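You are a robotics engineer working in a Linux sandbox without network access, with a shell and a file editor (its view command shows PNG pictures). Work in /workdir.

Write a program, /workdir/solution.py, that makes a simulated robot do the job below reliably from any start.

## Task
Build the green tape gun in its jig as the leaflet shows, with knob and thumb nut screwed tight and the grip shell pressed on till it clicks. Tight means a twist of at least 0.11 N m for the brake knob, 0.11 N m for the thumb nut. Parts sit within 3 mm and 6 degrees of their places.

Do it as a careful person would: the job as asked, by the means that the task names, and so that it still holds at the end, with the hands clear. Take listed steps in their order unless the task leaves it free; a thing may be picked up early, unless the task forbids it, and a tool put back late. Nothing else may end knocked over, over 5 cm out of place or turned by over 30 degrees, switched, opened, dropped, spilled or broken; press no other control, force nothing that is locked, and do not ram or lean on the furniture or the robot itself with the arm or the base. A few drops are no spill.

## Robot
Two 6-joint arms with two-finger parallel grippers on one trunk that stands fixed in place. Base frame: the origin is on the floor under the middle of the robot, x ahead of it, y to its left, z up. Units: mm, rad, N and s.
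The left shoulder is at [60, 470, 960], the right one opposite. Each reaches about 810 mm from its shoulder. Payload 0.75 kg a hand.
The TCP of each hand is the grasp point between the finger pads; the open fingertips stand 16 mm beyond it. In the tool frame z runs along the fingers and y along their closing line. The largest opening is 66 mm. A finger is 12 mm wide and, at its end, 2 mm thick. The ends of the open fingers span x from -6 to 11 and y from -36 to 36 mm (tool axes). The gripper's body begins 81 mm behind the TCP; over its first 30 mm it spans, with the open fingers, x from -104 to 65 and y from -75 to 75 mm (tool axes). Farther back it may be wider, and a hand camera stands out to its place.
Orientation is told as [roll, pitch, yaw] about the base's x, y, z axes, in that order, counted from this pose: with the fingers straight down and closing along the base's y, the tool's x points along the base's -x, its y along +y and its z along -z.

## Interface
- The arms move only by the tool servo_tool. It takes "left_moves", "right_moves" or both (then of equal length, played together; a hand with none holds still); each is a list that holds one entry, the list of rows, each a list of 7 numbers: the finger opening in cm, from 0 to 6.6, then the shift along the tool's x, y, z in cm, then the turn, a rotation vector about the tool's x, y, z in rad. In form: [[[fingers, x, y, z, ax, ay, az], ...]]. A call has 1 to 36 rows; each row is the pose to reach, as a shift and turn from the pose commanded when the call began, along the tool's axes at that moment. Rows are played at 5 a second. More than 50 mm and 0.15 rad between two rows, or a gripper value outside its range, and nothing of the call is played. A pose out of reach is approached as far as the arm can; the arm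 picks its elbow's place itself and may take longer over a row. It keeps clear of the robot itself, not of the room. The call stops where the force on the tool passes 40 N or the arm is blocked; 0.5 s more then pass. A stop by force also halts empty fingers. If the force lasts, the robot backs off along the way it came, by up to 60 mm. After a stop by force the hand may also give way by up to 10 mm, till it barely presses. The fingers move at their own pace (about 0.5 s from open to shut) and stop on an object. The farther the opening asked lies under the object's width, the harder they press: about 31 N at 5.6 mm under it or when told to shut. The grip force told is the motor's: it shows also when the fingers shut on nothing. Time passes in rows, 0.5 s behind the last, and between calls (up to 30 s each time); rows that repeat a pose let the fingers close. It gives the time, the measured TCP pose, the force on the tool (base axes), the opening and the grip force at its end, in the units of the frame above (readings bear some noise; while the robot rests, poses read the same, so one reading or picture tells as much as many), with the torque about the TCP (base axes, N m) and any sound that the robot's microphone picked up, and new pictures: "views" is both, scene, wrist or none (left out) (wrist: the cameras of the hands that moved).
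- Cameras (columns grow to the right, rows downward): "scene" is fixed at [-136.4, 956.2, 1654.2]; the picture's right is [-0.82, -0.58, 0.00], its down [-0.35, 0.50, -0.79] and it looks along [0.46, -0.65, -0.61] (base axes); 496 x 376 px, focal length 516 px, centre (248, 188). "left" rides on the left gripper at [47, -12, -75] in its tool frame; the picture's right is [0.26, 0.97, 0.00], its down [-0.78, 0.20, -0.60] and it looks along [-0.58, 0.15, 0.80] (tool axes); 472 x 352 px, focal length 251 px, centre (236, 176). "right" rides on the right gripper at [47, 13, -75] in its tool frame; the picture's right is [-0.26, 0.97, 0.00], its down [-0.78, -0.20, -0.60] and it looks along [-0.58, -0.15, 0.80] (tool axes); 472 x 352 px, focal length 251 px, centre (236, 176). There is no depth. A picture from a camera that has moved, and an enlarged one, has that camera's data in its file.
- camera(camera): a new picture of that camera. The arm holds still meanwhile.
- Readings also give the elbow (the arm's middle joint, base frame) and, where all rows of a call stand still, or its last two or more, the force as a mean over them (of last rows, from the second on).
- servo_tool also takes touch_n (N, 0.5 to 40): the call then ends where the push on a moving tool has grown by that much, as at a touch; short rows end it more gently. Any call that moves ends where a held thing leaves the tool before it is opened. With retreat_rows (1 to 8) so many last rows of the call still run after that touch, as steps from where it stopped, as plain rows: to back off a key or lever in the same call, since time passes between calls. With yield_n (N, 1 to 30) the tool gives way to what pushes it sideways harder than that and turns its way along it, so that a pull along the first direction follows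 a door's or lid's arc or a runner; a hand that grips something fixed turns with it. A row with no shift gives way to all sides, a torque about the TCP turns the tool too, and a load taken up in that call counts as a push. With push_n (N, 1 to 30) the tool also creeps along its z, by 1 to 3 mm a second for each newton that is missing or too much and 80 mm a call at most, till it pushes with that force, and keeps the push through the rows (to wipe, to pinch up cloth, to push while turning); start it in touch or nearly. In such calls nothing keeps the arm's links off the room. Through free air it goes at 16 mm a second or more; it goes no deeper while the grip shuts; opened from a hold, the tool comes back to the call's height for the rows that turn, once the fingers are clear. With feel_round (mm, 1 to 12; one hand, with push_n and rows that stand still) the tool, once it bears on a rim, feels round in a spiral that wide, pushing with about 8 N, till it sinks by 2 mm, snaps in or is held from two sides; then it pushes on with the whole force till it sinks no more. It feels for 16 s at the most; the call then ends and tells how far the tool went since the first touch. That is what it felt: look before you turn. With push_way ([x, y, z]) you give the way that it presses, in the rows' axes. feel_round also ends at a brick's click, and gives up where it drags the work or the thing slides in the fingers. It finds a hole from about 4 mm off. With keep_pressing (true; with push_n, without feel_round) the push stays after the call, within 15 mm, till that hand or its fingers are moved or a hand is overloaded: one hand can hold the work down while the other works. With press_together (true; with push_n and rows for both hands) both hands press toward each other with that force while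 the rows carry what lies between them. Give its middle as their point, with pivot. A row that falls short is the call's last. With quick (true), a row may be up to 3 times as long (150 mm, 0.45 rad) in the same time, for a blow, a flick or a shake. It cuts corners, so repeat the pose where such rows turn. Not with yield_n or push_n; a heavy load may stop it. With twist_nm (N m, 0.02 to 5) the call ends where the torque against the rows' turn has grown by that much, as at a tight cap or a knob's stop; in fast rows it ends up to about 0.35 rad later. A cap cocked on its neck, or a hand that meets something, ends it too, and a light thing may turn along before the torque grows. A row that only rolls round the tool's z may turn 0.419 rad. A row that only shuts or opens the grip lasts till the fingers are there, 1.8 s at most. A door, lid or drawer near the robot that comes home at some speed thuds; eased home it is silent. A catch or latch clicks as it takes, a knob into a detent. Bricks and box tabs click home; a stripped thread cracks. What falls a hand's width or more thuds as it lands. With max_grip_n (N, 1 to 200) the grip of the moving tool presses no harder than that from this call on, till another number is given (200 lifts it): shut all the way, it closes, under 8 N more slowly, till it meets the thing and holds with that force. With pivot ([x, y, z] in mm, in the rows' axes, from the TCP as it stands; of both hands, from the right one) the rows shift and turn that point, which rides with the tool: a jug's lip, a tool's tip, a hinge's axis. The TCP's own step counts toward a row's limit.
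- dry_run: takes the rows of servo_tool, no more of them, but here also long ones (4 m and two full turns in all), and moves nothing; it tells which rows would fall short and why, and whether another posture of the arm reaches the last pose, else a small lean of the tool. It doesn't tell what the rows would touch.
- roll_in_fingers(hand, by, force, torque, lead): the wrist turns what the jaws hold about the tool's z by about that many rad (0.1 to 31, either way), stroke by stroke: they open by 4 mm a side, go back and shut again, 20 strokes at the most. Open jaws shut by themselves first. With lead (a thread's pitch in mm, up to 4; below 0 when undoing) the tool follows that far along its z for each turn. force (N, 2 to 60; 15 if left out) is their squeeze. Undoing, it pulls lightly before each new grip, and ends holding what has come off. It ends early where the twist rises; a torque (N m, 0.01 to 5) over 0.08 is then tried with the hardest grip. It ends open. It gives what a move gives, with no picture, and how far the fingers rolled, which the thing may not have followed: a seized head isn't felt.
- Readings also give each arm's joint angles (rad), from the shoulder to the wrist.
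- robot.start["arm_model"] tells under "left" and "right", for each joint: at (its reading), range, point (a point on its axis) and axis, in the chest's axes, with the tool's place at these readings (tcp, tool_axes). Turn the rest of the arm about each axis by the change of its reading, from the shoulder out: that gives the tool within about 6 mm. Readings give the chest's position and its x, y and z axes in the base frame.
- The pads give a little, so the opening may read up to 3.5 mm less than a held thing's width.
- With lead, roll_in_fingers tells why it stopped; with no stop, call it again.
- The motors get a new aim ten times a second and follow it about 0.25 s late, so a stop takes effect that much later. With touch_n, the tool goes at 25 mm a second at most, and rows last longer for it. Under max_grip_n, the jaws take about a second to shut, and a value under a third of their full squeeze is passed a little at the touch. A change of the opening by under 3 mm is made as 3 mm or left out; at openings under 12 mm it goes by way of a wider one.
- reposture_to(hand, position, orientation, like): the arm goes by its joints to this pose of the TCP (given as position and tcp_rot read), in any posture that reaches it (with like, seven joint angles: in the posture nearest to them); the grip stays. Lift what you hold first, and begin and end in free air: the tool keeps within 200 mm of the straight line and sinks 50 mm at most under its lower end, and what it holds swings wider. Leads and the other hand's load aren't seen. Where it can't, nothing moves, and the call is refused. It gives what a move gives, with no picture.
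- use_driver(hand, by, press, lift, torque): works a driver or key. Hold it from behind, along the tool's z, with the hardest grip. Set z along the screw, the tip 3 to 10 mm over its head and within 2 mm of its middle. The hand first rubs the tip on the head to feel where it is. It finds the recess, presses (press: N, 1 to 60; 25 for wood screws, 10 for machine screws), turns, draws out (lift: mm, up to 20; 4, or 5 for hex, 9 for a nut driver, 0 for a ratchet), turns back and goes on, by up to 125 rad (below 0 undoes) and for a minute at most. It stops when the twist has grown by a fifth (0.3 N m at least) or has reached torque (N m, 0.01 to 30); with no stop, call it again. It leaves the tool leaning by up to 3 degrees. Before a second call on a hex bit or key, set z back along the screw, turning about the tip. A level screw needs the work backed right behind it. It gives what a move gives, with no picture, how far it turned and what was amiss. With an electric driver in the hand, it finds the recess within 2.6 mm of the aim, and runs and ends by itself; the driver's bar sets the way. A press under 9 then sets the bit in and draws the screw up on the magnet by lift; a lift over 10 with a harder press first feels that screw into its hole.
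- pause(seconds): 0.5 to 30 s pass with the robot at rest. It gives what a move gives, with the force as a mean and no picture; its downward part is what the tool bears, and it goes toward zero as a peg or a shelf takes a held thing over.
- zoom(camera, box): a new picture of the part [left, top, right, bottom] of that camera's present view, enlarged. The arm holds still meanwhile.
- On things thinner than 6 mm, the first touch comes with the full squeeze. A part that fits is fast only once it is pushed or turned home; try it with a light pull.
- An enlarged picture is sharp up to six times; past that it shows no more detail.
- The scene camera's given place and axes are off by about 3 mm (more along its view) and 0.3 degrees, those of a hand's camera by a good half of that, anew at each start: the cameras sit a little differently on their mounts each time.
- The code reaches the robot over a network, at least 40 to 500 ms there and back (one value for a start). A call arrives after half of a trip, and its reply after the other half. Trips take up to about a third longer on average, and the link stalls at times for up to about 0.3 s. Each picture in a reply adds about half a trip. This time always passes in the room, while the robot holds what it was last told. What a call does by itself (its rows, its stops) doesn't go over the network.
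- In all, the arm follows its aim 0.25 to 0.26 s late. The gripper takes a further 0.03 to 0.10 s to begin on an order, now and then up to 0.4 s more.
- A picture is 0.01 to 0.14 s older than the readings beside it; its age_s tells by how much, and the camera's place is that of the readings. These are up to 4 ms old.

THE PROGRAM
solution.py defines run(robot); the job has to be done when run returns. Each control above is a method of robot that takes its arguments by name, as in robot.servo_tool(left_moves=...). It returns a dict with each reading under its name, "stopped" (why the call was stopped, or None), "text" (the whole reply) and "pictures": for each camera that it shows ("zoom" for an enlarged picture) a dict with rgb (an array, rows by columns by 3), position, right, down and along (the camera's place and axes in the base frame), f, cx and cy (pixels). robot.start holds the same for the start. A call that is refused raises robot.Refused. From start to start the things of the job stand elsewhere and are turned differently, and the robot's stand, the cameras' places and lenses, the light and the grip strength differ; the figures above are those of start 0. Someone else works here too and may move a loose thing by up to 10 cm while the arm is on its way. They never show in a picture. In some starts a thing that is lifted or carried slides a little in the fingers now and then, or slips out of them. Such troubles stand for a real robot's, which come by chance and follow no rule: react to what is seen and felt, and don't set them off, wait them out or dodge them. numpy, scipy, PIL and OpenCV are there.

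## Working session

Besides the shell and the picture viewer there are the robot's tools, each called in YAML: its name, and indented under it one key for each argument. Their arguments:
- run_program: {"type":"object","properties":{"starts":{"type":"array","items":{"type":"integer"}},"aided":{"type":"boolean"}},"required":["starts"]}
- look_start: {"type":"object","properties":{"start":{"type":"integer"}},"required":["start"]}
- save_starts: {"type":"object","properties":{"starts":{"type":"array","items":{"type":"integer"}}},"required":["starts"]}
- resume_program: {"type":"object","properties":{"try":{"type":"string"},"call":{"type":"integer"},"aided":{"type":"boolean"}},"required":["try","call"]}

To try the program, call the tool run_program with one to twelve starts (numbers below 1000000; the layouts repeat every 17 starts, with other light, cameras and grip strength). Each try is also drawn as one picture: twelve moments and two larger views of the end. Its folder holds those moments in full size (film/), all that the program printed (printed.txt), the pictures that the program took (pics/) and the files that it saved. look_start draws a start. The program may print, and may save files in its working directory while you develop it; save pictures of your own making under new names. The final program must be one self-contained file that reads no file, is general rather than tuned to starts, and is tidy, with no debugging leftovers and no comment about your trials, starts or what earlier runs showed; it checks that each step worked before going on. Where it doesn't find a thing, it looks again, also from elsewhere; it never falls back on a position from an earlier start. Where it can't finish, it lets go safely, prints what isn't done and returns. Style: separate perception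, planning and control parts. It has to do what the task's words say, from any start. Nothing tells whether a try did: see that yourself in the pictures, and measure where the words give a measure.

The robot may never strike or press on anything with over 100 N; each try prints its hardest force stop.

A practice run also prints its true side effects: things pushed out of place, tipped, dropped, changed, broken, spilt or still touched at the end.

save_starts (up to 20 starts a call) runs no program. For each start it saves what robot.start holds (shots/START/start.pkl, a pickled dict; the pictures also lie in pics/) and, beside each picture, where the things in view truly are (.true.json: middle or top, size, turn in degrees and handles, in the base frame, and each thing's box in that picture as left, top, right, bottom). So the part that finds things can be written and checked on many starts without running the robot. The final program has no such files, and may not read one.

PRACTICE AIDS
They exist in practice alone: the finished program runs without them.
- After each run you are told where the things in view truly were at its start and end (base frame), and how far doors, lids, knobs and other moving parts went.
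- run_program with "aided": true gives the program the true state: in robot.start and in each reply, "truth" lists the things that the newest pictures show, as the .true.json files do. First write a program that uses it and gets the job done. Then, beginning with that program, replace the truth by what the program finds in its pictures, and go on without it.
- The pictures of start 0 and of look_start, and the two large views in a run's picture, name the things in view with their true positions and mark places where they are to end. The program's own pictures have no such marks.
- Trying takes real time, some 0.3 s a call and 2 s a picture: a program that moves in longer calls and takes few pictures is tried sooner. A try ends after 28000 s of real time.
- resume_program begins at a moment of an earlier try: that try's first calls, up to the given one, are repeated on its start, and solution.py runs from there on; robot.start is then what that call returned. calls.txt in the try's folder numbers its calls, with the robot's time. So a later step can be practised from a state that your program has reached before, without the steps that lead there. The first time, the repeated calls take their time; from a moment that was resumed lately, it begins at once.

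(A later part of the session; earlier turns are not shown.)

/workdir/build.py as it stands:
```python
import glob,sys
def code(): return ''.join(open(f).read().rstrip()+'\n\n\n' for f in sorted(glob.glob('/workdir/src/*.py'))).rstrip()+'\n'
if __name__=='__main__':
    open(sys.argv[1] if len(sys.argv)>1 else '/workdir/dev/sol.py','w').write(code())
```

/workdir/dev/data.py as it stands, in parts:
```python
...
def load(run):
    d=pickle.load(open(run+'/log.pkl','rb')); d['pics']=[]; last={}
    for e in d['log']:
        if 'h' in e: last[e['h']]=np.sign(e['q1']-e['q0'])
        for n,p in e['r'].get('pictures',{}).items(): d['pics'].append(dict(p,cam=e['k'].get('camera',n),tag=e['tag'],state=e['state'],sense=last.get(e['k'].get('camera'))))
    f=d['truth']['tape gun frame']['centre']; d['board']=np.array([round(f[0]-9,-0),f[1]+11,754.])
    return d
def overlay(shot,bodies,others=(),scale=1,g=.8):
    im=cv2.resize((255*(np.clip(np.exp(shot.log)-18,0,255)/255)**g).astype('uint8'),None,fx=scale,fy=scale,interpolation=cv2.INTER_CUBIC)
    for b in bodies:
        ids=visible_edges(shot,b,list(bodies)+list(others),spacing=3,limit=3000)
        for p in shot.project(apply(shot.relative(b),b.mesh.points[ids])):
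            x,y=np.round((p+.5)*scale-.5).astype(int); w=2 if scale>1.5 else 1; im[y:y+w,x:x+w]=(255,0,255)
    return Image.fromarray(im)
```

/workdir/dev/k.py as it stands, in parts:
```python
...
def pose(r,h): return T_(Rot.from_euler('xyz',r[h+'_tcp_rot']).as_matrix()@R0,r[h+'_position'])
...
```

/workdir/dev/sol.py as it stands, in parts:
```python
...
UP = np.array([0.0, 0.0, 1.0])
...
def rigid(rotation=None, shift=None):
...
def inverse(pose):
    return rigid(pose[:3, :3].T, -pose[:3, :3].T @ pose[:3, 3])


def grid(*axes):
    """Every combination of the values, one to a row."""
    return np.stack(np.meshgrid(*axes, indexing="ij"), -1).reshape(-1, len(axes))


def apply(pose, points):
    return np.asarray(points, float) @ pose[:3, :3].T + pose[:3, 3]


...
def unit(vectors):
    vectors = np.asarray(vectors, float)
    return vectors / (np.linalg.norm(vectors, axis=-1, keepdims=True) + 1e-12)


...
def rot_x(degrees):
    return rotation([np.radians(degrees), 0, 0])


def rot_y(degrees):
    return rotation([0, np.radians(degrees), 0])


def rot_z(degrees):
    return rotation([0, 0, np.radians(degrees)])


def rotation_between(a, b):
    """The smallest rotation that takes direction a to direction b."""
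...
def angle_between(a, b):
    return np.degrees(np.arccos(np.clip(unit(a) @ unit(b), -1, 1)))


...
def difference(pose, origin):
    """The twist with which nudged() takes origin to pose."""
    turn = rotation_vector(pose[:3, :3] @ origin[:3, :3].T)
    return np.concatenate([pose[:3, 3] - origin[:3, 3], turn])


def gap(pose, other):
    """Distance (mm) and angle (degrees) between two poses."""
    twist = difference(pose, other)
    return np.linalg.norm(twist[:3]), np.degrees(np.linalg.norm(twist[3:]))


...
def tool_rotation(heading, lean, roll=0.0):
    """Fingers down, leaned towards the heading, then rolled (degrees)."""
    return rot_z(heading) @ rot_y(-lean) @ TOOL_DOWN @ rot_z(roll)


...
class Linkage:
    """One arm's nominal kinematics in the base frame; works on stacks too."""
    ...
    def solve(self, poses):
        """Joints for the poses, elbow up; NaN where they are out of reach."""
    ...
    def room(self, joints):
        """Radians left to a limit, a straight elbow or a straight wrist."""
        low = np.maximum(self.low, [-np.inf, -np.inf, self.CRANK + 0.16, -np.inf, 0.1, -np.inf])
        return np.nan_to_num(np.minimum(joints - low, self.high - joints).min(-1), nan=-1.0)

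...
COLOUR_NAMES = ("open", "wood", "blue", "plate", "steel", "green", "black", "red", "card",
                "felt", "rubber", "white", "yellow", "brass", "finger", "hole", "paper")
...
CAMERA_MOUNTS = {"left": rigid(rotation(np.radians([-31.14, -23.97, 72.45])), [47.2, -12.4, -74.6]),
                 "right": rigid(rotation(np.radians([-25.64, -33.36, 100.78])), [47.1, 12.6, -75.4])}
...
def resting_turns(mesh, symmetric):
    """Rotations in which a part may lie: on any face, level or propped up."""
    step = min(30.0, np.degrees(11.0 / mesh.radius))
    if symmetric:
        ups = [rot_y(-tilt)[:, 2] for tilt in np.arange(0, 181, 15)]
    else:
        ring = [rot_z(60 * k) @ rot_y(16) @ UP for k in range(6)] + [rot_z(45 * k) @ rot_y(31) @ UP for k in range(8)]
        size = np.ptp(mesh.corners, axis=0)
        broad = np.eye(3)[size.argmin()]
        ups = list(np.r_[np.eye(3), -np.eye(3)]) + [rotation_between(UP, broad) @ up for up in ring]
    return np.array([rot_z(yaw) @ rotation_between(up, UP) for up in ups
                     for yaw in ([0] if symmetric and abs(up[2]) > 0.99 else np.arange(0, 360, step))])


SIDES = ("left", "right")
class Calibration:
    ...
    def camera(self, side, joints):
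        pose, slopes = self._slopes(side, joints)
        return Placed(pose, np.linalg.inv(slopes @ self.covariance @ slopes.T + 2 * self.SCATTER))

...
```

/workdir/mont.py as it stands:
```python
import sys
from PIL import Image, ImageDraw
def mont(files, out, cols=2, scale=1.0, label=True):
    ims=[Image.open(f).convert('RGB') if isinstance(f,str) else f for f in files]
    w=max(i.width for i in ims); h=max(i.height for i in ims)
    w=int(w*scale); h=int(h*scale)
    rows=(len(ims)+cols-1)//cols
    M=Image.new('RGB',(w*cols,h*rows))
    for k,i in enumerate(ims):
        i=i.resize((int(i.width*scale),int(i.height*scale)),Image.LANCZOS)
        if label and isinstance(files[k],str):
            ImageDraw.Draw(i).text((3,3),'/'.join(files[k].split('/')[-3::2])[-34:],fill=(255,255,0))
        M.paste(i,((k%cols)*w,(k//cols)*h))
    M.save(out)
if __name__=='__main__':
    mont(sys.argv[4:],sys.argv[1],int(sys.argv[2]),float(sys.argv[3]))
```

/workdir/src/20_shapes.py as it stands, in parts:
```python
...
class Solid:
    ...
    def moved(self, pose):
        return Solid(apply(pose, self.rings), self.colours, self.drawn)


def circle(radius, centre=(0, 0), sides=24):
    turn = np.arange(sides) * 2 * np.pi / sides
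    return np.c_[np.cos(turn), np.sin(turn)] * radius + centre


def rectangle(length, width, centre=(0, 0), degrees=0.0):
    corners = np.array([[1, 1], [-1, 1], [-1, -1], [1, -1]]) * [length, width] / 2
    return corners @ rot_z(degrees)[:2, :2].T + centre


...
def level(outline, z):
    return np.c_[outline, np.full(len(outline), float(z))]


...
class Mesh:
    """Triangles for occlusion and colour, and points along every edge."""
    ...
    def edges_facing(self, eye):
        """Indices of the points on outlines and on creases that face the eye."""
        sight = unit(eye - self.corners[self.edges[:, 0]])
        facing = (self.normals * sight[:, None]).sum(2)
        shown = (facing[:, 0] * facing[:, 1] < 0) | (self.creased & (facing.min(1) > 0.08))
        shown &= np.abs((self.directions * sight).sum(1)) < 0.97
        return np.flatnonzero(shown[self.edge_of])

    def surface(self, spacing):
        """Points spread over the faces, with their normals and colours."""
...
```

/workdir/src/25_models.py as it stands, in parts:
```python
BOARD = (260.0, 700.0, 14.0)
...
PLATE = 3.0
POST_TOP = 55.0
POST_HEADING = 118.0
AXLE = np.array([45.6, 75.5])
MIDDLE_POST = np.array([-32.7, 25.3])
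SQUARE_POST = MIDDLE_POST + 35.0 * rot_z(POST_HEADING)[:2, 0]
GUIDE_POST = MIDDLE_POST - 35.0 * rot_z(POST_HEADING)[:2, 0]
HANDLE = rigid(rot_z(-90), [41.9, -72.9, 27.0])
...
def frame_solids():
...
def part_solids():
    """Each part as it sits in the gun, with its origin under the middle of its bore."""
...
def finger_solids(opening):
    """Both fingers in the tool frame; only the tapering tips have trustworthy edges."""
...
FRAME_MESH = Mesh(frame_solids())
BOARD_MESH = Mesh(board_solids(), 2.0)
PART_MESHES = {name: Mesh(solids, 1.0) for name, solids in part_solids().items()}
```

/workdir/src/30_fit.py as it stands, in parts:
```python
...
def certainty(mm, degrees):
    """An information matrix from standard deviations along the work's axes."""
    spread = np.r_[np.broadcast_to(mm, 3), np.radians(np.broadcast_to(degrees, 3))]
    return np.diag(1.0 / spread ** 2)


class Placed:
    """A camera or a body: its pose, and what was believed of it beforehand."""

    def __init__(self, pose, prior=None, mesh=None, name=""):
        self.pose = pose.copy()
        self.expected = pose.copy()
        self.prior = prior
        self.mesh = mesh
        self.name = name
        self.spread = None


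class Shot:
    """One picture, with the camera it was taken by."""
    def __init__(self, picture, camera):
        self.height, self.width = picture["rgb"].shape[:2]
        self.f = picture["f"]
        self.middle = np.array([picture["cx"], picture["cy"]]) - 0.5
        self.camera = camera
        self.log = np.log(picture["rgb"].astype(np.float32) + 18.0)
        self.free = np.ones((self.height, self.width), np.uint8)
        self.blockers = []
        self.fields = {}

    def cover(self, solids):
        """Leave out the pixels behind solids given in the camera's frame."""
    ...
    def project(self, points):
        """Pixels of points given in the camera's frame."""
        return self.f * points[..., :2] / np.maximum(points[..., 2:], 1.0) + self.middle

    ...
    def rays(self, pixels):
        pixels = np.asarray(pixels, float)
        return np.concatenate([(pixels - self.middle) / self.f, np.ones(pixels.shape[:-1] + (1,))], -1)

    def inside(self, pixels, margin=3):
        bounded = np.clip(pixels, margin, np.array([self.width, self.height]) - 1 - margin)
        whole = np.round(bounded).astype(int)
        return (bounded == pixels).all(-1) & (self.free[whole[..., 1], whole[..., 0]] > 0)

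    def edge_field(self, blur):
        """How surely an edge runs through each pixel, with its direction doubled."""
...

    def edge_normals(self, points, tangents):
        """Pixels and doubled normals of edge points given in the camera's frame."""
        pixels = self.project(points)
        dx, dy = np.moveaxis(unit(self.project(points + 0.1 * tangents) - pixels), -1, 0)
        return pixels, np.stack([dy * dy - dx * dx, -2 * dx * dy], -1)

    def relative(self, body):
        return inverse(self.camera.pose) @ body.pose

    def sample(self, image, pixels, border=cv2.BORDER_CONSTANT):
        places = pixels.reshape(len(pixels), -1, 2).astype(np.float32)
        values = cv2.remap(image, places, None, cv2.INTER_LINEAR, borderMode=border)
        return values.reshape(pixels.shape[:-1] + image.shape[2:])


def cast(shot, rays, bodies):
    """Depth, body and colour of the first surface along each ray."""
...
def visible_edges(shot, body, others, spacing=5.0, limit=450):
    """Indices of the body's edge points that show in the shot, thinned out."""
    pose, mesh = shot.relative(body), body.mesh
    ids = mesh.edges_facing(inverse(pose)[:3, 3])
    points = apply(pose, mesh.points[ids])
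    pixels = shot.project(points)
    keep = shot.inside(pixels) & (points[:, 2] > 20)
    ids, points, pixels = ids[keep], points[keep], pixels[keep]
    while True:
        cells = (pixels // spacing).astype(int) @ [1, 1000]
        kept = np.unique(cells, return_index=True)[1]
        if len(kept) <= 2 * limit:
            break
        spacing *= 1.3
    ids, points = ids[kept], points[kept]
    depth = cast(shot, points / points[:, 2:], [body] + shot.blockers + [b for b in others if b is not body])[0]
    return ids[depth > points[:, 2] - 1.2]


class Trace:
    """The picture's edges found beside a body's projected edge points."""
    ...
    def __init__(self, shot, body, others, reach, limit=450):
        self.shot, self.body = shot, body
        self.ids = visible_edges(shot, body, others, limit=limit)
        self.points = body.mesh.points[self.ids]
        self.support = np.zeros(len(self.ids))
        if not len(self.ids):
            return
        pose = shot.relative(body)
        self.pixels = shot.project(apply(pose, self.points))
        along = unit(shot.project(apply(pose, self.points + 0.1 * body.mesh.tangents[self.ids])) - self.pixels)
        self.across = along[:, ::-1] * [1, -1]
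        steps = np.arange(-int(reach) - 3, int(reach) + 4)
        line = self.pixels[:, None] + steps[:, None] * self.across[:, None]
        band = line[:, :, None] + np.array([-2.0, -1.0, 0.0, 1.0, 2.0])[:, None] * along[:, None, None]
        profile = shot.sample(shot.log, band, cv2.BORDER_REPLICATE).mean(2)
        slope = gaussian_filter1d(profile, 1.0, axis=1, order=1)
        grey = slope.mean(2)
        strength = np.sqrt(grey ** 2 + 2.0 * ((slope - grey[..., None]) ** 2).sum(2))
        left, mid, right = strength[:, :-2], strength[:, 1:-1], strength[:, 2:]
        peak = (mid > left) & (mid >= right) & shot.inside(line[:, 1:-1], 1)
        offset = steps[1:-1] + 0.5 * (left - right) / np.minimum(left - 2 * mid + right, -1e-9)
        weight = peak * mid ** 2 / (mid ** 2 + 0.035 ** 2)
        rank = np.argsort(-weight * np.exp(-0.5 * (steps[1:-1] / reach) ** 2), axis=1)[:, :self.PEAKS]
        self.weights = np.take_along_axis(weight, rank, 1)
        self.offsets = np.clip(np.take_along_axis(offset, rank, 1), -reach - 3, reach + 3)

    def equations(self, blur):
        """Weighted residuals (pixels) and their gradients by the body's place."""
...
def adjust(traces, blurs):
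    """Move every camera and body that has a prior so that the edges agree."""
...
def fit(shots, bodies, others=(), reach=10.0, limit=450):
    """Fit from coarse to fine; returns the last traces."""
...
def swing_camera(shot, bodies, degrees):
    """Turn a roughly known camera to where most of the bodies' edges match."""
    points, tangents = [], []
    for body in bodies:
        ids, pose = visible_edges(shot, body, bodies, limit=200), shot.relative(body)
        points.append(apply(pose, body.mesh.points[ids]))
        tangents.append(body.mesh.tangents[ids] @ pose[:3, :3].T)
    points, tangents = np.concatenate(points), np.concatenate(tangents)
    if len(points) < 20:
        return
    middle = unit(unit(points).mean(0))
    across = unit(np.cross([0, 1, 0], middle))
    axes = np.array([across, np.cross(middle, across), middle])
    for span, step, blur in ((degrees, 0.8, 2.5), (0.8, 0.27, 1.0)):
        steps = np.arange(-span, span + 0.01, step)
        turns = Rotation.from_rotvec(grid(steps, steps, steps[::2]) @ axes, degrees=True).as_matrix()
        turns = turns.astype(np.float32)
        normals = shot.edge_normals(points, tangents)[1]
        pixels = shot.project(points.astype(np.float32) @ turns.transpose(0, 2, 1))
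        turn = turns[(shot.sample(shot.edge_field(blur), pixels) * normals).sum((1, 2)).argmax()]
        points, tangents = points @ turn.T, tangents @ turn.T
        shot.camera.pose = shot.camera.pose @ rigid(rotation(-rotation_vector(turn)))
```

```bash
cd /workdir; python3 - <<'E'
s=open('/workdir/src/30_fit.py').read()
s=s.replace('''class Placed:''','''# Shades of each colour against the board's wood: brightness, red over green and
# green over blue, then their spreads (hundredths of a natural logarithm).
SHADES = {
    "wood": [(-75, 0, 4, 47, 3, 8), (-20, 0, 1, 25, 3, 4), (0, 0, 0, 12, 2, 3)],
    "table": [(-114, -27, -42, 23, 4, 3), (-56, -21, -38, 23, 3, 3), (-106, -14, -29, 60, 5, 7)],
    "green": [(-96, -83, 32, 30, 25, 9), (-45, -92, 23, 15, 10, 5), (-20, -55, 12, 25, 18, 9)],
    "red": [(-118, 89, -2, 29, 17, 9), (-117, 68, 14, 18, 12, 5), (-46, 82, -9, 20, 19, 8)],
    "yellow": [(-55, 8, 110, 35, 3, 16), (-19, 7, 90, 17, 3, 18), (10, 4, 40, 20, 3, 15)],
    "brass": [(-90, 10, 51, 52, 6, 20), (-33, 9, 62, 33, 3, 8), (38, -2, 0, 16, 4, 24)],
    "black": [(-202, -6, -25, 17, 4, 5), (-150, -2, -5, 40, 4, 10), (-99, -13, -25, 49, 3, 3)],
    "rubber": [(-144, -1, 1, 25, 3, 7), (-102, -8, -16, 39, 5, 6), (-65, -12, -25, 21, 2, 3)],
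    "white": [(-41, -2, -2, 25, 3, 6), (-2, -6, -13, 15, 2, 3), (21, -9, -19, 18, 2, 4)],
    "felt": [(-65, -9, -11, 25, 3, 4), (3, -8, -15, 22, 4, 5), (21, -10, -16, 9, 2, 2)],
}
TINT_AXES = np.array([[1, 1, 1], [3, -3, 0], [0, 3, -3]], np.float32) / 3


class Placed:''',1)
s=s.replace('''        self.fields = {}
''','''        self.fields = {}
        self.wood = None
''')
s=s.replace('''    def edge_normals(self''','''    def wood_tint(self, where=True):
        """The tint of the wood in this picture, or None if little of it shows."""
        tints = cv2.blur(self.log, (3, 3)) @ TINT_AXES.T
        woody = (np.abs(tints - [5.0, 0.05, 0.25]) < [0.6, 0.09, 0.11]).all(2) & (self.free > 0) & where
        return np.percentile(tints[woody], [60, 50, 50], axis=0).diagonal() if woody.sum() > 1500 else None

    def colour_odds(self, colour):
        """For each pixel, the log odds of that colour against the background."""
        if not self.fields.keys() & SHADES.keys():
            tints = cv2.GaussianBlur(self.log, (0, 0), 0.9)[::2, ::2] @ TINT_AXES.T
            tints = 100 * (tints - self.wood).astype(np.float32)
            density = {}
            for name, shades in SHADES.items():
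                shades = np.float32(shades)
                density[name] = sum(np.exp(-0.5 * np.square((tints - s[:3]) / s[3:]).sum(2)) / s[3:].prod()
                                    for s in shades)
            ground = 0.4 * (density["wood"] + density["table"]) + 0.02 * sum(density.values())
            for name in SHADES:
                self.fields[name] = np.clip(np.log((density[name] + 1e-6) / (ground + 3e-6)), -2, 2)
        odds = self.fields[colour]
        if odds.shape != self.free.shape:
            grow = np.float32([[2, 0, 0], [0, 2, 0]])
            odds = self.fields[colour] = cv2.warpAffine(odds, grow, (self.width, self.height)) * self.free
        return odds

    def edge_normals(self''')
open('/workdir/src/30_fit.py','w').write(s)
s=open('/workdir/src/25_models.py').read()
s=s.replace('''PART_MESHES = {name: Mesh(solids, 1.0) for name, solids in part_solids().items()}
''','''

class Part:
    """A part's shape and looks, where it goes, and the turns that leave it the same."""

    def __init__(self, name, colour, seat, is_round=True, twins=()):
        self.name, self.colour, self.seat, self.round = name, colour, seat, is_round
        self.mesh = Mesh(part_solids()[name], 1.0)
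        self.height = np.ptp(self.mesh.corners[:, 2])
        middle = rigid(None, UP * self.mesh.centre[2])
        self.twins = [np.eye(4)] + [middle @ rigid(turn) @ inverse(middle) for turn in twins]
        points, normals, colours = self.mesh.surface(self.mesh.radius / 6)
        own = colours == COLOUR_NAMES.index(colour)
        self.patches, self.patch_normals = points[own], normals[own]
        self.patch_area = (self.mesh.radius / 6) ** 2


def seat_at(centre, z, heading=0.0):
    return rigid(rot_z(heading), [*centre, z])


FLIP = (rot_x(180),)
PARTS = {part.name: part for part in (
    Part("washer", "felt", seat_at(AXLE, PLATE), twins=FLIP),
    Part("hub", "black", seat_at(AXLE, PLATE + 4)),
    Part("roll", "red", seat_at(AXLE, PLATE + 6), twins=FLIP),
    Part("knob", "green", seat_at(AXLE, PLATE + 65)),
    Part("guide", "white", seat_at(GUIDE_POST, PLATE), twins=FLIP),
    Part("rubber", "rubber", seat_at(MIDDLE_POST, PLATE), twins=FLIP),
    Part("wiper", "yellow", seat_at(SQUARE_POST, PLATE, POST_HEADING), False, FLIP),
    Part("cheek", "green", seat_at(MIDDLE_POST, POST_TOP, POST_HEADING), False, (rot_z(180), rot_x(180), rot_y(180))),
    Part("nut", "brass", seat_at(MIDDLE_POST, POST_TOP + 7)),
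    Part("shell", "green", HANDLE, False))}
''')
open('/workdir/src/25_models.py','w').write(s)
E
cat > src/35_search.py <<'E'
# ======================================================================
# Perception: finding the board and the parts
# ======================================================================

TABLE_TOP = -BOARD[2]


def thinned(indices, count):
    return indices[np.linspace(0, len(indices) - 1, min(count, len(indices))).astype(int)]


def plan_view(shot, image, xs, ys, z):
    """The image laid out on a level plane, and where the shot sees that plane."""
    points = apply(inverse(shot.camera.pose), grid(xs, ys, [z])).reshape(len(xs), len(ys), 3)
    pixels = shot.project(points)
    seen = shot.inside(pixels) & (points[..., 2] > 20)
    return shot.sample(image, pixels) * seen, seen


def find_board(shots):
    """The board's rough pose, from its wood and the frame's green handle; None if not seen."""
    step, half = 6.0, 66
    xs, ys = np.arange(-640, 640, step), np.arange(-760, 760, step)
    view = np.zeros((len(xs), len(ys), 2), np.float32)
    for shot in shots:
        view[..., 0] += plan_view(shot, np.sign(shot.colour_odds("wood")), xs, ys, 0)[0]
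        view[..., 1] += plan_view(shot, np.maximum(shot.colour_odds("green"), 0), xs, ys, HANDLE[2, 3])[0]
    best = (0.0, None)
    for yaw in np.arange(0, 360, 3.0):
        pattern = np.zeros((2 * half + 1, 2 * half + 1, 2), np.float32)
        for outline, weights in ((rectangle(BOARD[0] + 50, BOARD[1] + 50), (-1, 0)), (rectangle(*BOARD[:2]), (1, 0)),
                                 (frame_solids()[0].rings[0, :, :2], (-2, 0)),
                                 (apply(HANDLE, level(rectangle(130, 50), 0))[:, :2], (0, 3))):
            corners = outline @ rot_z(yaw)[:2, :2].T / step + half
            cv2.fillPoly(pattern, [np.round(corners[:, ::-1]).astype(np.int32)], weights)
        scores = cv2.matchTemplate(view, pattern, cv2.TM_CCORR)
        i, j = np.unravel_index(scores.argmax(), scores.shape)
        if scores[i, j] > best[0]:
            best = (scores[i, j], rigid(rot_z(yaw), [xs[i + half], ys[j + half], 0]))
    return best[1] if best[0] * step ** 2 > 0.3 * BOARD[0] * BOARD[1] else None


def edge_evidence(shot, mesh, turn, centres, blur=1.6):
    """Length of matching edges (mm) for the turned mesh with its centre at each place."""
    view = inverse(shot.camera.pose)
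    centres, turn = apply(view, centres).astype(np.float32), view[:3, :3] @ turn
    middle = centres.mean(0)
    facing = mesh.edges_facing(mesh.centre - middle @ turn)
    ids = thinned(facing, 100)
    points = (mesh.points[ids] - mesh.centre) @ turn.T
    normals = shot.edge_normals(points + middle, mesh.tangents[ids] @ turn.T)[1]
    values = shot.sample(shot.edge_field(blur), shot.project(points.astype(np.float32) + centres[:, None]))
    return values.reshape(len(centres), -1) @ normals.ravel() * len(facing) * mesh.spacing / len(ids)


def colour_evidence(shot, part, turn, centres):
    """Area of matching colour, over the part's radius so that it weighs like edges do."""
    view = inverse(shot.camera.pose)
    centres, turn = apply(view, centres).astype(np.float32), view[:3, :3] @ turn
    shares = -part.patch_normals @ (unit(centres.mean(0)) @ turn)
    facing = np.flatnonzero(shares > 0.1)
    if not len(facing):
        return np.zeros(len(centres))
    ids = thinned(facing, 60)
    points = ((part.patches[ids] - part.mesh.centre) @ turn.T).astype(np.float32)
    odds = shot.sample(shot.colour_odds(part.colour), shot.project(points + centres[:, None]))
    return odds @ shares[ids] * part.patch_area * len(facing) / len(ids) / part.mesh.radius


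def resting_turns(part):
    """Rotations in which a part may lie: on any face, level or propped up."""
    if part.round:
        ups = [rot_y(-tilt)[:, 2] for tilt in np.arange(0, 91 if len(part.twins) > 1 else 181, 15)]
    else:
        broad = np.eye(3)[np.ptp(part.mesh.corners, axis=0).argmin()]
        ups = [rotation_between(UP, broad) @ rot_z(turn) @ rot_y(tilt) @ UP
               for tilt, step in ((16, 60), (31, 45)) for turn in range(0, 360, step)]
        for up in np.r_[np.eye(3), -np.eye(3)]:
            if not any(np.allclose(twin[:3, :3] @ up, other) for twin in part.twins for other in ups):
                ups.append(up)
    step = min(30.0, np.degrees(12.0 / part.mesh.radius))
    return [rot_z(yaw) @ rotation_between(up, UP) for up in ups
            for yaw in ([0] if part.round and abs(up[2]) > 0.99 else np.arange(0, 360, step))]


def best_views(shots, point, count):
    """Near shots that see the point, from directions as different as can be."""
    left = [s for s in shots if s.inside(s.pixels(point), 8) and apply(inverse(s.camera.pose), point)[2] > 40]
    chosen = []
    while left and len(chosen) < count:
        def worth(shot):
            sight = shot.camera.pose[:3, 3] - point
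            apart = min([angle_between(sight, s.camera.pose[:3, 3] - point) for s in chosen] + [25])
            around = shot.inside(shot.pixels(point + level(circle(25, sides=8), 0))).mean()
            return (5 + apart) * around ** 2 * np.sqrt(shot.f) / np.linalg.norm(sight)
        chosen.append(max(left, key=worth))
        left.remove(chosen[-1])
    return chosen


def likely_places(part, shots, others, count):
    """Places over the table where the part's colour shows best."""
    step = 4.0
    xs, ys = np.arange(-280, 240, step), np.arange(-560, 560, step)
    height = min(part.height, 30) / 2
    odds, seen = np.zeros((2, len(xs), len(ys)), np.float32)
    for shot, z in itertools.product(shots, (TABLE_TOP + height, height + 6)):
        layer, shown = plan_view(shot, shot.colour_odds(part.colour), xs, ys, z)
        odds += np.maximum(layer, -0.5)
        seen += shown
    odds /= seen + 2
    for other in others:
        corners = (apply(other.pose, other.mesh.corners)[:, 1::-1] - [ys[0], xs[0]]) / step
        cv2.fillConvexPoly(odds, cv2.convexHull(np.round(corners).astype(np.int32)), -0.3)
    odds = cv2.GaussianBlur(odds, (0, 0), np.sort(np.ptp(part.mesh.corners, axis=0))[1] / 2.5 / step)
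    places = []
    for _ in range(count):
        i, j = np.unravel_index(odds.argmax(), odds.shape)
        if odds[i, j] < 0.02:
            break
        places.append(np.array([xs[i], ys[j], height]))
        cv2.circle(odds, (int(j), int(i)), int((0.7 * part.mesh.radius + 10) / step), -1.0, -1)
    return places


def appraise(part, body, shots, others):
    """How much speaks for the part being there, and the share of its edges that are found."""
    traces = [Trace(shot, body, others, 3, 150) for shot in shots]
    adjust(traces, [], fixed_blur=1.0)
    total = 0.0
    for shot, trace in zip(shots, traces):
        if not len(trace.ids):
            continue
        scale = np.linalg.norm(shot.relative(body)[:3, 3]) / shot.f
        low, high = trace.pixels.min(0), trace.pixels.max(0)
        pixels = grid(*np.linspace(low, high, 22).T)
        _, owner, colour = cast(shot, shot.rays(pixels), [body] + shot.blockers + list(others))
        odds = shot.sample(shot.colour_odds(part.colour), pixels)
        own = (owner == 0) & (colour == COLOUR_NAMES.index(part.colour))
        total += odds[own].sum() * np.prod(high - low) / len(pixels) * scale ** 2 / part.mesh.radius
        total += 2 * (trace.support - 0.4).sum() * trace.spacing * scale
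    support = np.concatenate([trace.support for trace in traces])
    return total, support.mean() if len(support) > 8 else 0.0


def settle_on(part, body, shots, others, reach=6):
    """Fit a loose part; of two poses that match alike, the level one is kept."""
    fit(shots, [body], others, reach, 150)
    results = [(*appraise(part, body, shots, others), body)]
    face = np.abs(body.pose[2, :3]).argmax()
    lying = part.round and face != 2
    up = body.pose[:3, :3] @ (body.pose[2, :3] * [1, 1, 0] if lying else np.eye(3)[face] * body.pose[2, face])
    if angle_between(up, UP) < 20:
        centre = apply(body.pose, part.mesh.centre)
        turn = rotation_between(up, UP) @ body.pose[:3, :3]
        flat = Placed(rigid(turn, centre - turn @ part.mesh.centre), certainty(4, [0.2, 0.2, 10]), part.mesh, part.name)
        fit(shots, [flat], others, 4, 150)
        score, support = appraise(part, flat, shots, others)
        results.append((score + 0.03 * abs(score), support, flat))
    return max(results, key=lambda result: result[0])


def search_near(part, shots, place, others, span):
    """The best pose for a part lying within span of the place: (score, support, body)."""
    mesh, turns = part.mesh, resting_turns(part)
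    steps = np.linspace(-span, span, 2 * int(span / max(4.0, mesh.radius / 9)) + 1)
    coarse = []
    for turn in turns:
        drop = -((mesh.corners - mesh.centre) @ turn[2]).min()
        centres = grid(place[0] + steps, place[1] + steps, drop + np.array([TABLE_TOP, -4, 6]))
        scores = sum(colour_evidence(shot, part, turn, centres) for shot in shots)
        coarse.append((scores.max() * (1.1 if np.abs(turn[2]).max() > 0.99 else 1), turn, centres[scores.argmax()]))
    fine = []
    for _, turn, centre in sorted(coarse, key=lambda entry: -entry[0])[:40]:
        centres = centre + grid(*[np.linspace(-1, 1, 5) * max(5.0, mesh.radius / 8)] * 3)
        scores = sum(colour_evidence(shot, part, turn, centres) + 2 * edge_evidence(shot, mesh, turn, centres)
                     for shot in shots)
        fine.append((scores.max(), rigid(turn, centres[scores.argmax()] - turn @ mesh.centre)))
    poses = [pose for _, pose in sorted(fine, key=lambda entry: -entry[0])[:3]]
    result = max((settle_on(part, Placed(pose, certainty(5, 10), mesh, part.name), shots, others) for pose in poses),
                 key=lambda entry: entry[0])
    return max([result] + [settle_on(part, body, shots, others, 3) for body in look_alikes(part, result[2])],
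               key=lambda entry: entry[0])


def look_alikes(part, body):
    """The same body end over end, where that makes a difference."""
    middle = rigid(None, part.mesh.centre)
    turns = [] if len(part.twins) > 1 else [rot_x(180)] if part.round else [rot_x(180), rot_y(180), rot_z(180)]
    return [Placed(body.pose @ middle @ rigid(turn) @ inverse(middle), certainty(3, 8), part.mesh, part.name)
            for turn in turns]


def find_part(part, shots, others):
    """Look for a part all over the table; None if nothing matches well."""
    results = []
    for place in likely_places(part, shots, [o for o in others if o.name != "board"], 4):
        views = best_views(shots, place, 4)
        if views:
            score, support, body = search_near(part, views, place, others, 6 + 0.35 * part.mesh.radius)
            results.append((score / (len(views) + 0.7), support, body))
    results.sort(key=lambda entry: -entry[0])
    return results


E
python3 - <<'E'
s=open('/workdir/src/30_fit.py').read()
s=s.replace('''    return ids[depth > points[:, 2] - 1.2]''','''    return ids[depth > points[:, 2] - 1.2], spacing''')
s=s.replace("self.ids = visible_edges(shot, body, others, limit=limit)","self.ids, self.spacing = visible_edges(shot, body, others, limit=limit)")
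s=s.replace("ids, pose = visible_edges(shot, body, bodies, limit=200), shot.relative(body)","ids, pose = visible_edges(shot, body, bodies, limit=200)[0], shot.relative(body)")
s=s.replace('''        self.offsets = np.clip(np.take_along_axis(offset, rank, 1), -reach - 3, reach + 3)
''','''        self.offsets = np.clip(np.take_along_axis(offset, rank, 1), -reach - 3, reach + 3)
        self.equations(1.0)
''')
s=s.replace('''    """Indices of the body's edge points that show in the shot, thinned out."""''','''    """Indices of the body's edge points that show in the shot, and their spacing in pixels."""''')
open('/workdir/src/30_fit.py','w').write(s)
s=open('/workdir/src/35_search.py').read()
s=s.replace("    adjust(traces, [], fixed_blur=1.0)\n","")
open('/workdir/src/35_search.py','w').write(s)
s=open('/workdir/dev/data.py').read()
s=s.replace("limit=3000)","limit=3000)[0]")
s+='''
def pose_error(part,a,b):
    out=[]
    for t in part.twins:
        c=b@t; d=np.linalg.norm(apply(a,part.mesh.centre)-apply(c,part.mesh.centre))
        out.append((angle_between(a[:3,2],c[:3,2]) if part.round else gap(a,c)[1],d))
    return min(out)[::-1]
def shots(P):
    S=[]
    for p in P:
        s=Shot(p,Placed(p['pose'])); s.cover([x.moved(inverse(p['mount'])) for x in finger_solids(p['state'][p['cam']+'_grip_width'])]); S.append(s)
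    for h in SIDES:
        w=np.median([t for t in (s.wood_tint() for s,p in zip(S,P) if p['cam']==h) if t is not None],0)
        for s,p in zip(S,P):
            if p['cam']==h: s.wood=w
    return S
'''
open('/workdir/dev/data.py','w').write(s)
E
python3 build.py; cd dev; cat > c5.py <<'E'
from data import *
D=pickle.load(open('survey.pkl','rb')); Lb=pickle.load(open('labels.pkl','rb'))
for run,(P,tr,board,st) in list(D.items())[int(sys.argv[1])::2]:
    S=shots([p for p in P if p['tag'][0]=='s']); t0=time.time(); line=''
    B=[Placed(np.eye(4),None,BOARD_MESH,'board'),Placed(np.eye(4),None,FRAME_MESH)]
    for n in ('roll','hub','shell','cheek','wiper','rubber','knob','washer','nut','guide'):
        R=find_part(PARTS[n],S,B)
        if not R: line+=f' {n}:NONE'; continue
        d,a=pose_error(PARTS[n],R[0][2].pose,Lb[run][n]); B.append(R[0][2])
        line+=f" {n}:{R[0][0]:.0f}/{R[1][0] if len(R)>1 else 0:.0f},{R[0][1]:.2f}"+(f' **{d:.0f}mm,{a:.0f}°**' if d>3 or a>6 else '')
    print(run[-2:],f'{time.time()-t0:.0f}s',line,flush=True)
E
export OMP_NUM_THREADS=1 OPENBLAS_NUM_THREADS=1; python3 c5.py 0 > ../tmp/o0 2>&1 & python3 c5.py 1 > ../tmp/o1 2>&1; wait; cat ../tmp/o0 ../tmp/o1
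```

```text
17 31s  roll:908/0,0.85 hub:812/798,0.79 shell:612/495,0.83 cheek:401/393,0.83 wiper:349/304,0.85 rubber:319/144,0.86 knob:186/94,0.82 washer:108/82,0.61 **401mm,65°** nut:151/10,0.86 guide:121/111,0.70 **204mm,88°**
19 28s  roll:813/231,0.81 hub:294/231,0.58 **28mm,47°** shell:488/387,0.83 **3mm,3°** cheek:352/180,0.83 **1mm,12°** wiper:353/352,0.85 rubber:295/137,0.82 knob:153/103,0.80 washer:105/80,0.56 **394mm,33°** nut:164/56,0.82 guide:126/105,0.66 **446mm,30°**
21 29s  roll:722/669,0.81 hub:314/269,0.58 **10mm,37°** shell:404/211,0.81 cheek:358/324,0.82 wiper:215/0,0.74 rubber:282/136,0.82 knob:182/180,0.83 washer:91/84,0.53 **347mm,88°** nut:112/10,0.77 guide:117/115,0.69 **244mm,89°**
23 42s  roll:826/284,0.83 hub:726/549,0.75 shell:381/354,0.82 cheek:377/372,0.82 wiper:321/285,0.79 rubber:294/126,0.84 knob:165/164,0.73 **2mm,179°** washer:105/93,0.59 **341mm,71°** nut:124/79,0.84 guide:134/109,0.63 **531mm,17°**
26 43s  roll:816/212,0.83 hub:353/275,0.60 **15mm,30°** shell:446/395,0.81 cheek:367/366,0.82 wiper:369/360,0.83 rubber:268/131,0.82 knob:196/84,0.79 washer:93/88,0.54 **369mm,88°** nut:110/28,0.77 guide:122/94,0.69 **111mm,51°**
29 33s  roll:816/815,0.84 hub:672/334,0.78 shell:471/392,0.80 cheek:344/309,0.79 wiper:300/284,0.79 rubber:317/281,0.84 knob:161/47,0.71 **2mm,179°** washer:105/88,0.57 **374mm,68°** nut:46/19,0.61 **736mm,39°** guide:123/118,0.63 **215mm,48°**
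32 31s  roll:799/755,0.84 hub:240/211,0.58 **709mm,0°** shell:507/484,0.84 cheek:368/365,0.81 wiper:238/0,0.79 rubber:264/119,0.84 knob:141/65,0.72 **4mm,178°** washer:110/106,0.60 **342mm,87°** nut:122/8,0.77 guide:128/109,0.70 **131mm,85°**
18 29s  roll:736/735,0.80 hub:224/206,0.57 **18mm,29°** shell:388/379,0.81 cheek:358/305,0.82 wiper:305/296,0.84 rubber:284/126,0.83 knob:134/5,0.80 **2mm,15°** washer:95/88,0.54 **385mm,70°** nut:160/37,0.81 **1mm,166°** guide:128/111,0.66 **200mm,43°**
20 29s  roll:821/190,0.84 hub:644/225,0.69 shell:413/202,0.81 cheek:374/367,0.83 **0mm,16°** wiper:358/348,0.83 rubber:295/271,0.83 knob:150/92,0.71 **3mm,172°** washer:107/92,0.60 **256mm,75°** nut:146/37,0.79 guide:126/95,0.66 **568mm,31°**
22 29s  roll:804/800,0.85 hub:712/506,0.73 shell:456/411,0.81 cheek:429/391,0.81 wiper:187/0,0.74 rubber:256/247,0.83 knob:201/102,0.83 washer:86/72,0.52 **362mm,51°** nut:57/52,0.52 **781mm,107°** guide:143/93,0.71 **264mm,90°**
24 40s  roll:822/282,0.78 hub:161/159,0.50 **21mm,48°** shell:411/394,0.85 **3mm,180°** cheek:344/320,0.80 wiper:318/313,0.80 rubber:287/109,0.84 knob:120/119,0.70 **522mm,92°** washer:101/81,0.56 **337mm,69°** nut:104/22,0.84 **8mm,24°** guide:106/104,0.65 **268mm,32°**
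27 44s  roll:833/832,0.83 hub:523/219,0.69 shell:526/479,0.85 cheek:372/355,0.80 wiper:320/319,0.79 **4mm,5°** rubber:267/263,0.84 knob:200/18,0.79 washer:120/96,0.61 **381mm,36°** nut:111/3,0.77 **4mm,19°** guide:149/110,0.68 **371mm,32°**
31 29s  roll:856/0,0.83 hub:279/237,0.59 **10mm,75°** shell:416/236,0.84 cheek:386/366,0.81 wiper:270/0,0.85 rubber:304/132,0.85 knob:192/3,0.83 washer:92/75,0.53 **326mm,85°** nut:14/9,0.61 **740mm,180°** guide:143/121,0.71 **508mm,32°**
33 39s  roll:681/665,0.81 hub:271/133,0.61 **19mm,60°** shell:515/174,0.82 cheek:371/370,0.80 wiper:345/341,0.82 rubber:279/265,0.83 knob:187/187,0.84 washer:96/78,0.56 **282mm,82°** nut:123/37,0.86 **5mm,3°** guide:119/118,0.67 **230mm,89°**
```

```bash
cd /workdir/dev; cat > c6.py <<'E'
from data import *
D=pickle.load(open('survey.pkl','rb')); Lb=pickle.load(open('labels.pkl','rb')); ims=[]
for k,n in (('19','hub'),('24','hub'),('32','hub'),('29','nut'),('31','nut'),('21','guide')):
    run=[r for r in D if r.endswith(k)][0]; S=shots([p for p in D[run][0] if p['tag'][0]=='s']); b=Placed(Lb[run][n],None,PARTS[n].mesh); c=apply(b.pose,b.mesh.centre)
    V=best_views(S,c,4); V+=[None]*(4-len(V))
    for s in V:
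        if s is None: ims+= [Image.new('RGB',(190,190))]*2; continue
        u=s.pixels(c); r=1.3*b.mesh.radius*s.f/np.linalg.norm(s.camera.pose[:3,3]-c)+8; box=tuple(int(x) for x in (*(u-r),*(u+r)))
        ims.append(overlay(s,[],g=.6).crop(box).resize((190,190),Image.BICUBIC)); ims.append(Image.fromarray(((s.colour_odds(PARTS[n].colour)+2)*63).astype('uint8')).crop(box).resize((190,190)).convert('RGB'))
mont(ims,'../tmp/m.png',8,1)
E
python3 c6.py
```

```text
(no output)
```

View /workdir/tmp/m.png

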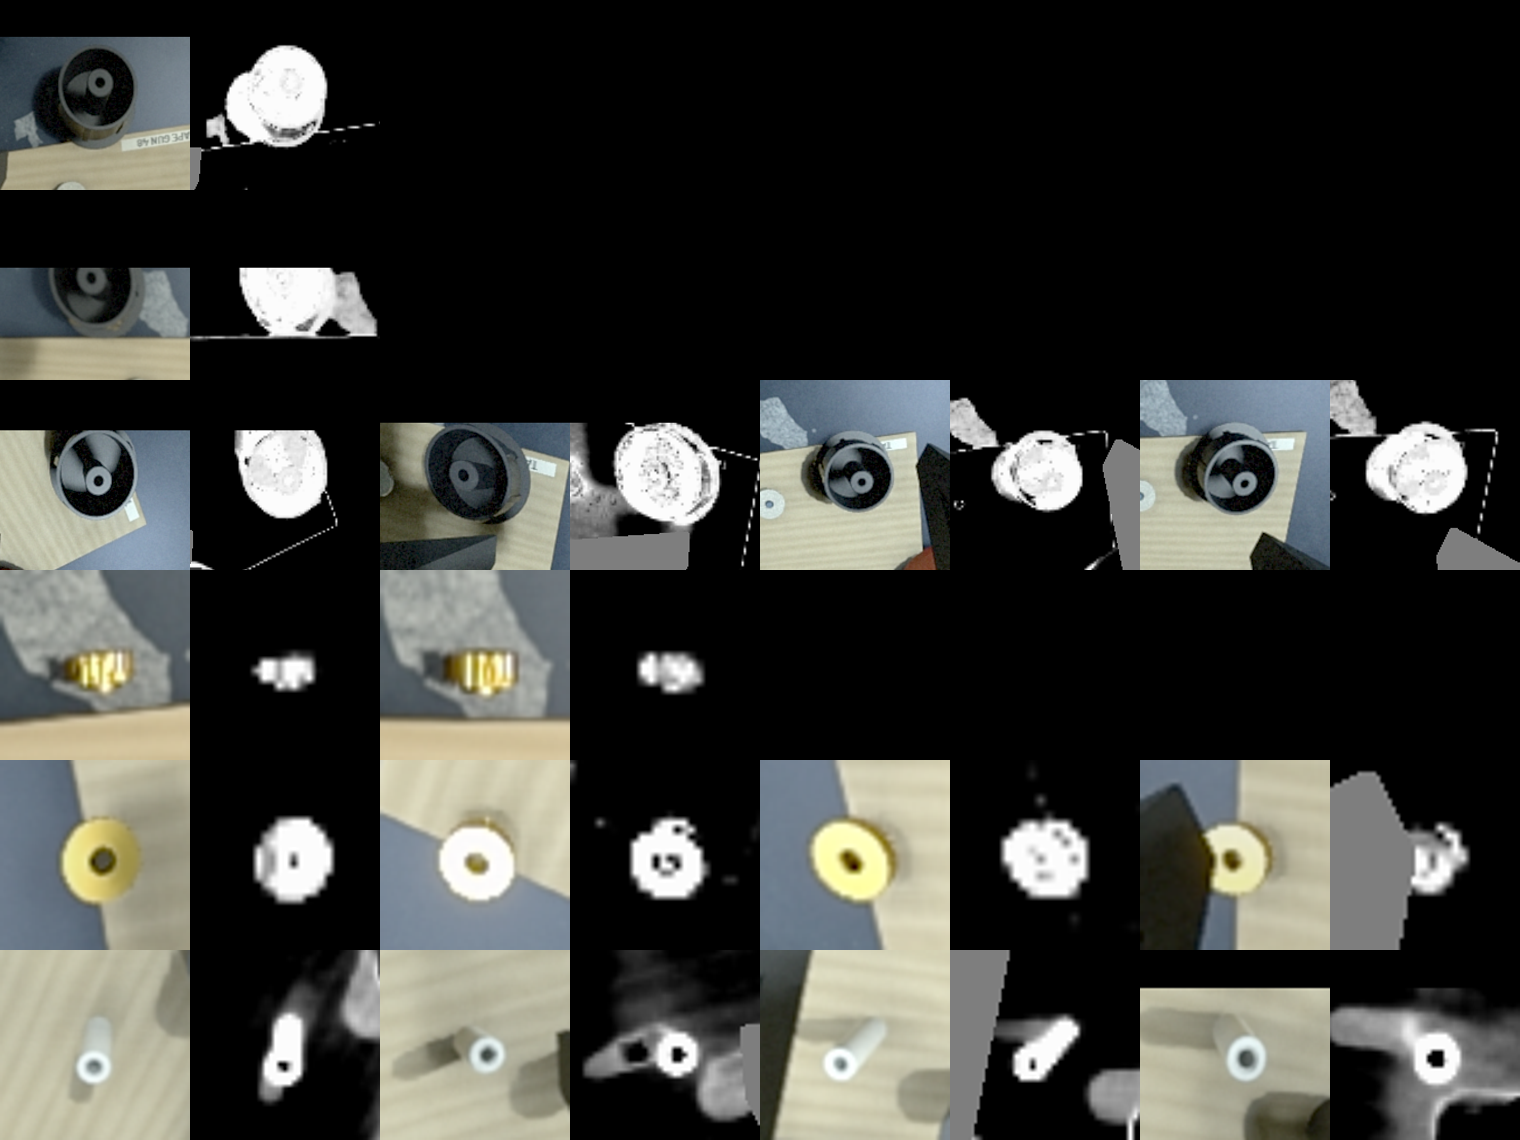

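```bash
cd /workdir/dev; cat > c7.py <<'E'
from data import *
st=pickle.load(open('../shots/3/start.pkl','rb')); rng=np.random.default_rng(1)
L={h:Linkage(h,st) for h in SIDES}; G=grid(np.arange(310,741,24),np.arange(-490,491,28),[775]); S={}
for h in SIDES:
    S[h]=Shot(st['pictures'][h],Placed(np.eye(4))); S[h].cover([x.moved(inverse(CAMERA_MOUNTS[h])) for x in finger_solids(66)]); S[h].free=cv2.erode(S[h].free,np.ones((25,25)))
C=[];V=[];Dr=[]
while len(C)<2500:
    c=(rng.integers(28,57)*10,rng.integers(10,46)*10,rng.integers(96,109)*10,rng.integers(-14,10)*5,rng.integers(-5,4)*5); v=[];dr=[]
    for h,s in(('left',1),('right',-1)):
        T=rigid(tool_rotation(s*c[3],c[4]),[c[0],s*c[1],c[2]])
        if L[h].room(L[h].solve(T))<.2: break
        S[h].camera.pose=T@CAMERA_MOUNTS[h]; d=G-S[h].camera.pose[:3,3]; n=np.linalg.norm(d,axis=1); v.append(S[h].inside(S[h].pixels(G),22)*np.clip(400/n,0,1)**2); dr.append(d/n[:,None])
    else: C.append(c); V.append(v); Dr.append(dr)
V=np.array(V); Dr=np.array(Dr); I=(V[...,None,None]*(np.eye(3)-Dr[...,None]*Dr[...,None,:])).sum(1).astype('f4')
def cost(M): return (1/np.cbrt(np.linalg.det(M+.02*np.eye(3,dtype='f4')))).mean(-1)
pick=list(rng.integers(0,len(C),6))
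for it in range(18):
    k=it%6; rest=sum(I[p] for j,p in enumerate(pick) if j!=k); c=cost(I+rest); pick[k]=c.argmin()
print(c.min(),[tuple(int(x) for x in C[p]) for p in pick])
for r in (V[pick]>0).sum((0,1)).reshape(18,-1)[::-2]: print(''.join('%x'%x for x in r))
E
python3 c7.py
```

```text
0.476999 [(280, 350, 1080, -70, 5), (500, 430, 1010, -70, 5), (410, 320, 1050, -10, -20), (280, 150, 970, -70, 15), (330, 430, 990, -70, 5), (290, 430, 960, -60, 10)]
666567667787887778877788787766775666
676877777889987888888789988777778776
679888778899898888888898998877888976
7898888899989a98888889a9899988888987
67877889999aaa99988999aaa99998777876
566878977888887777777788888789878665
557688877788888788887888886778886755
566777887667888778877888766888777665
345556677765666554455666567776655543
```

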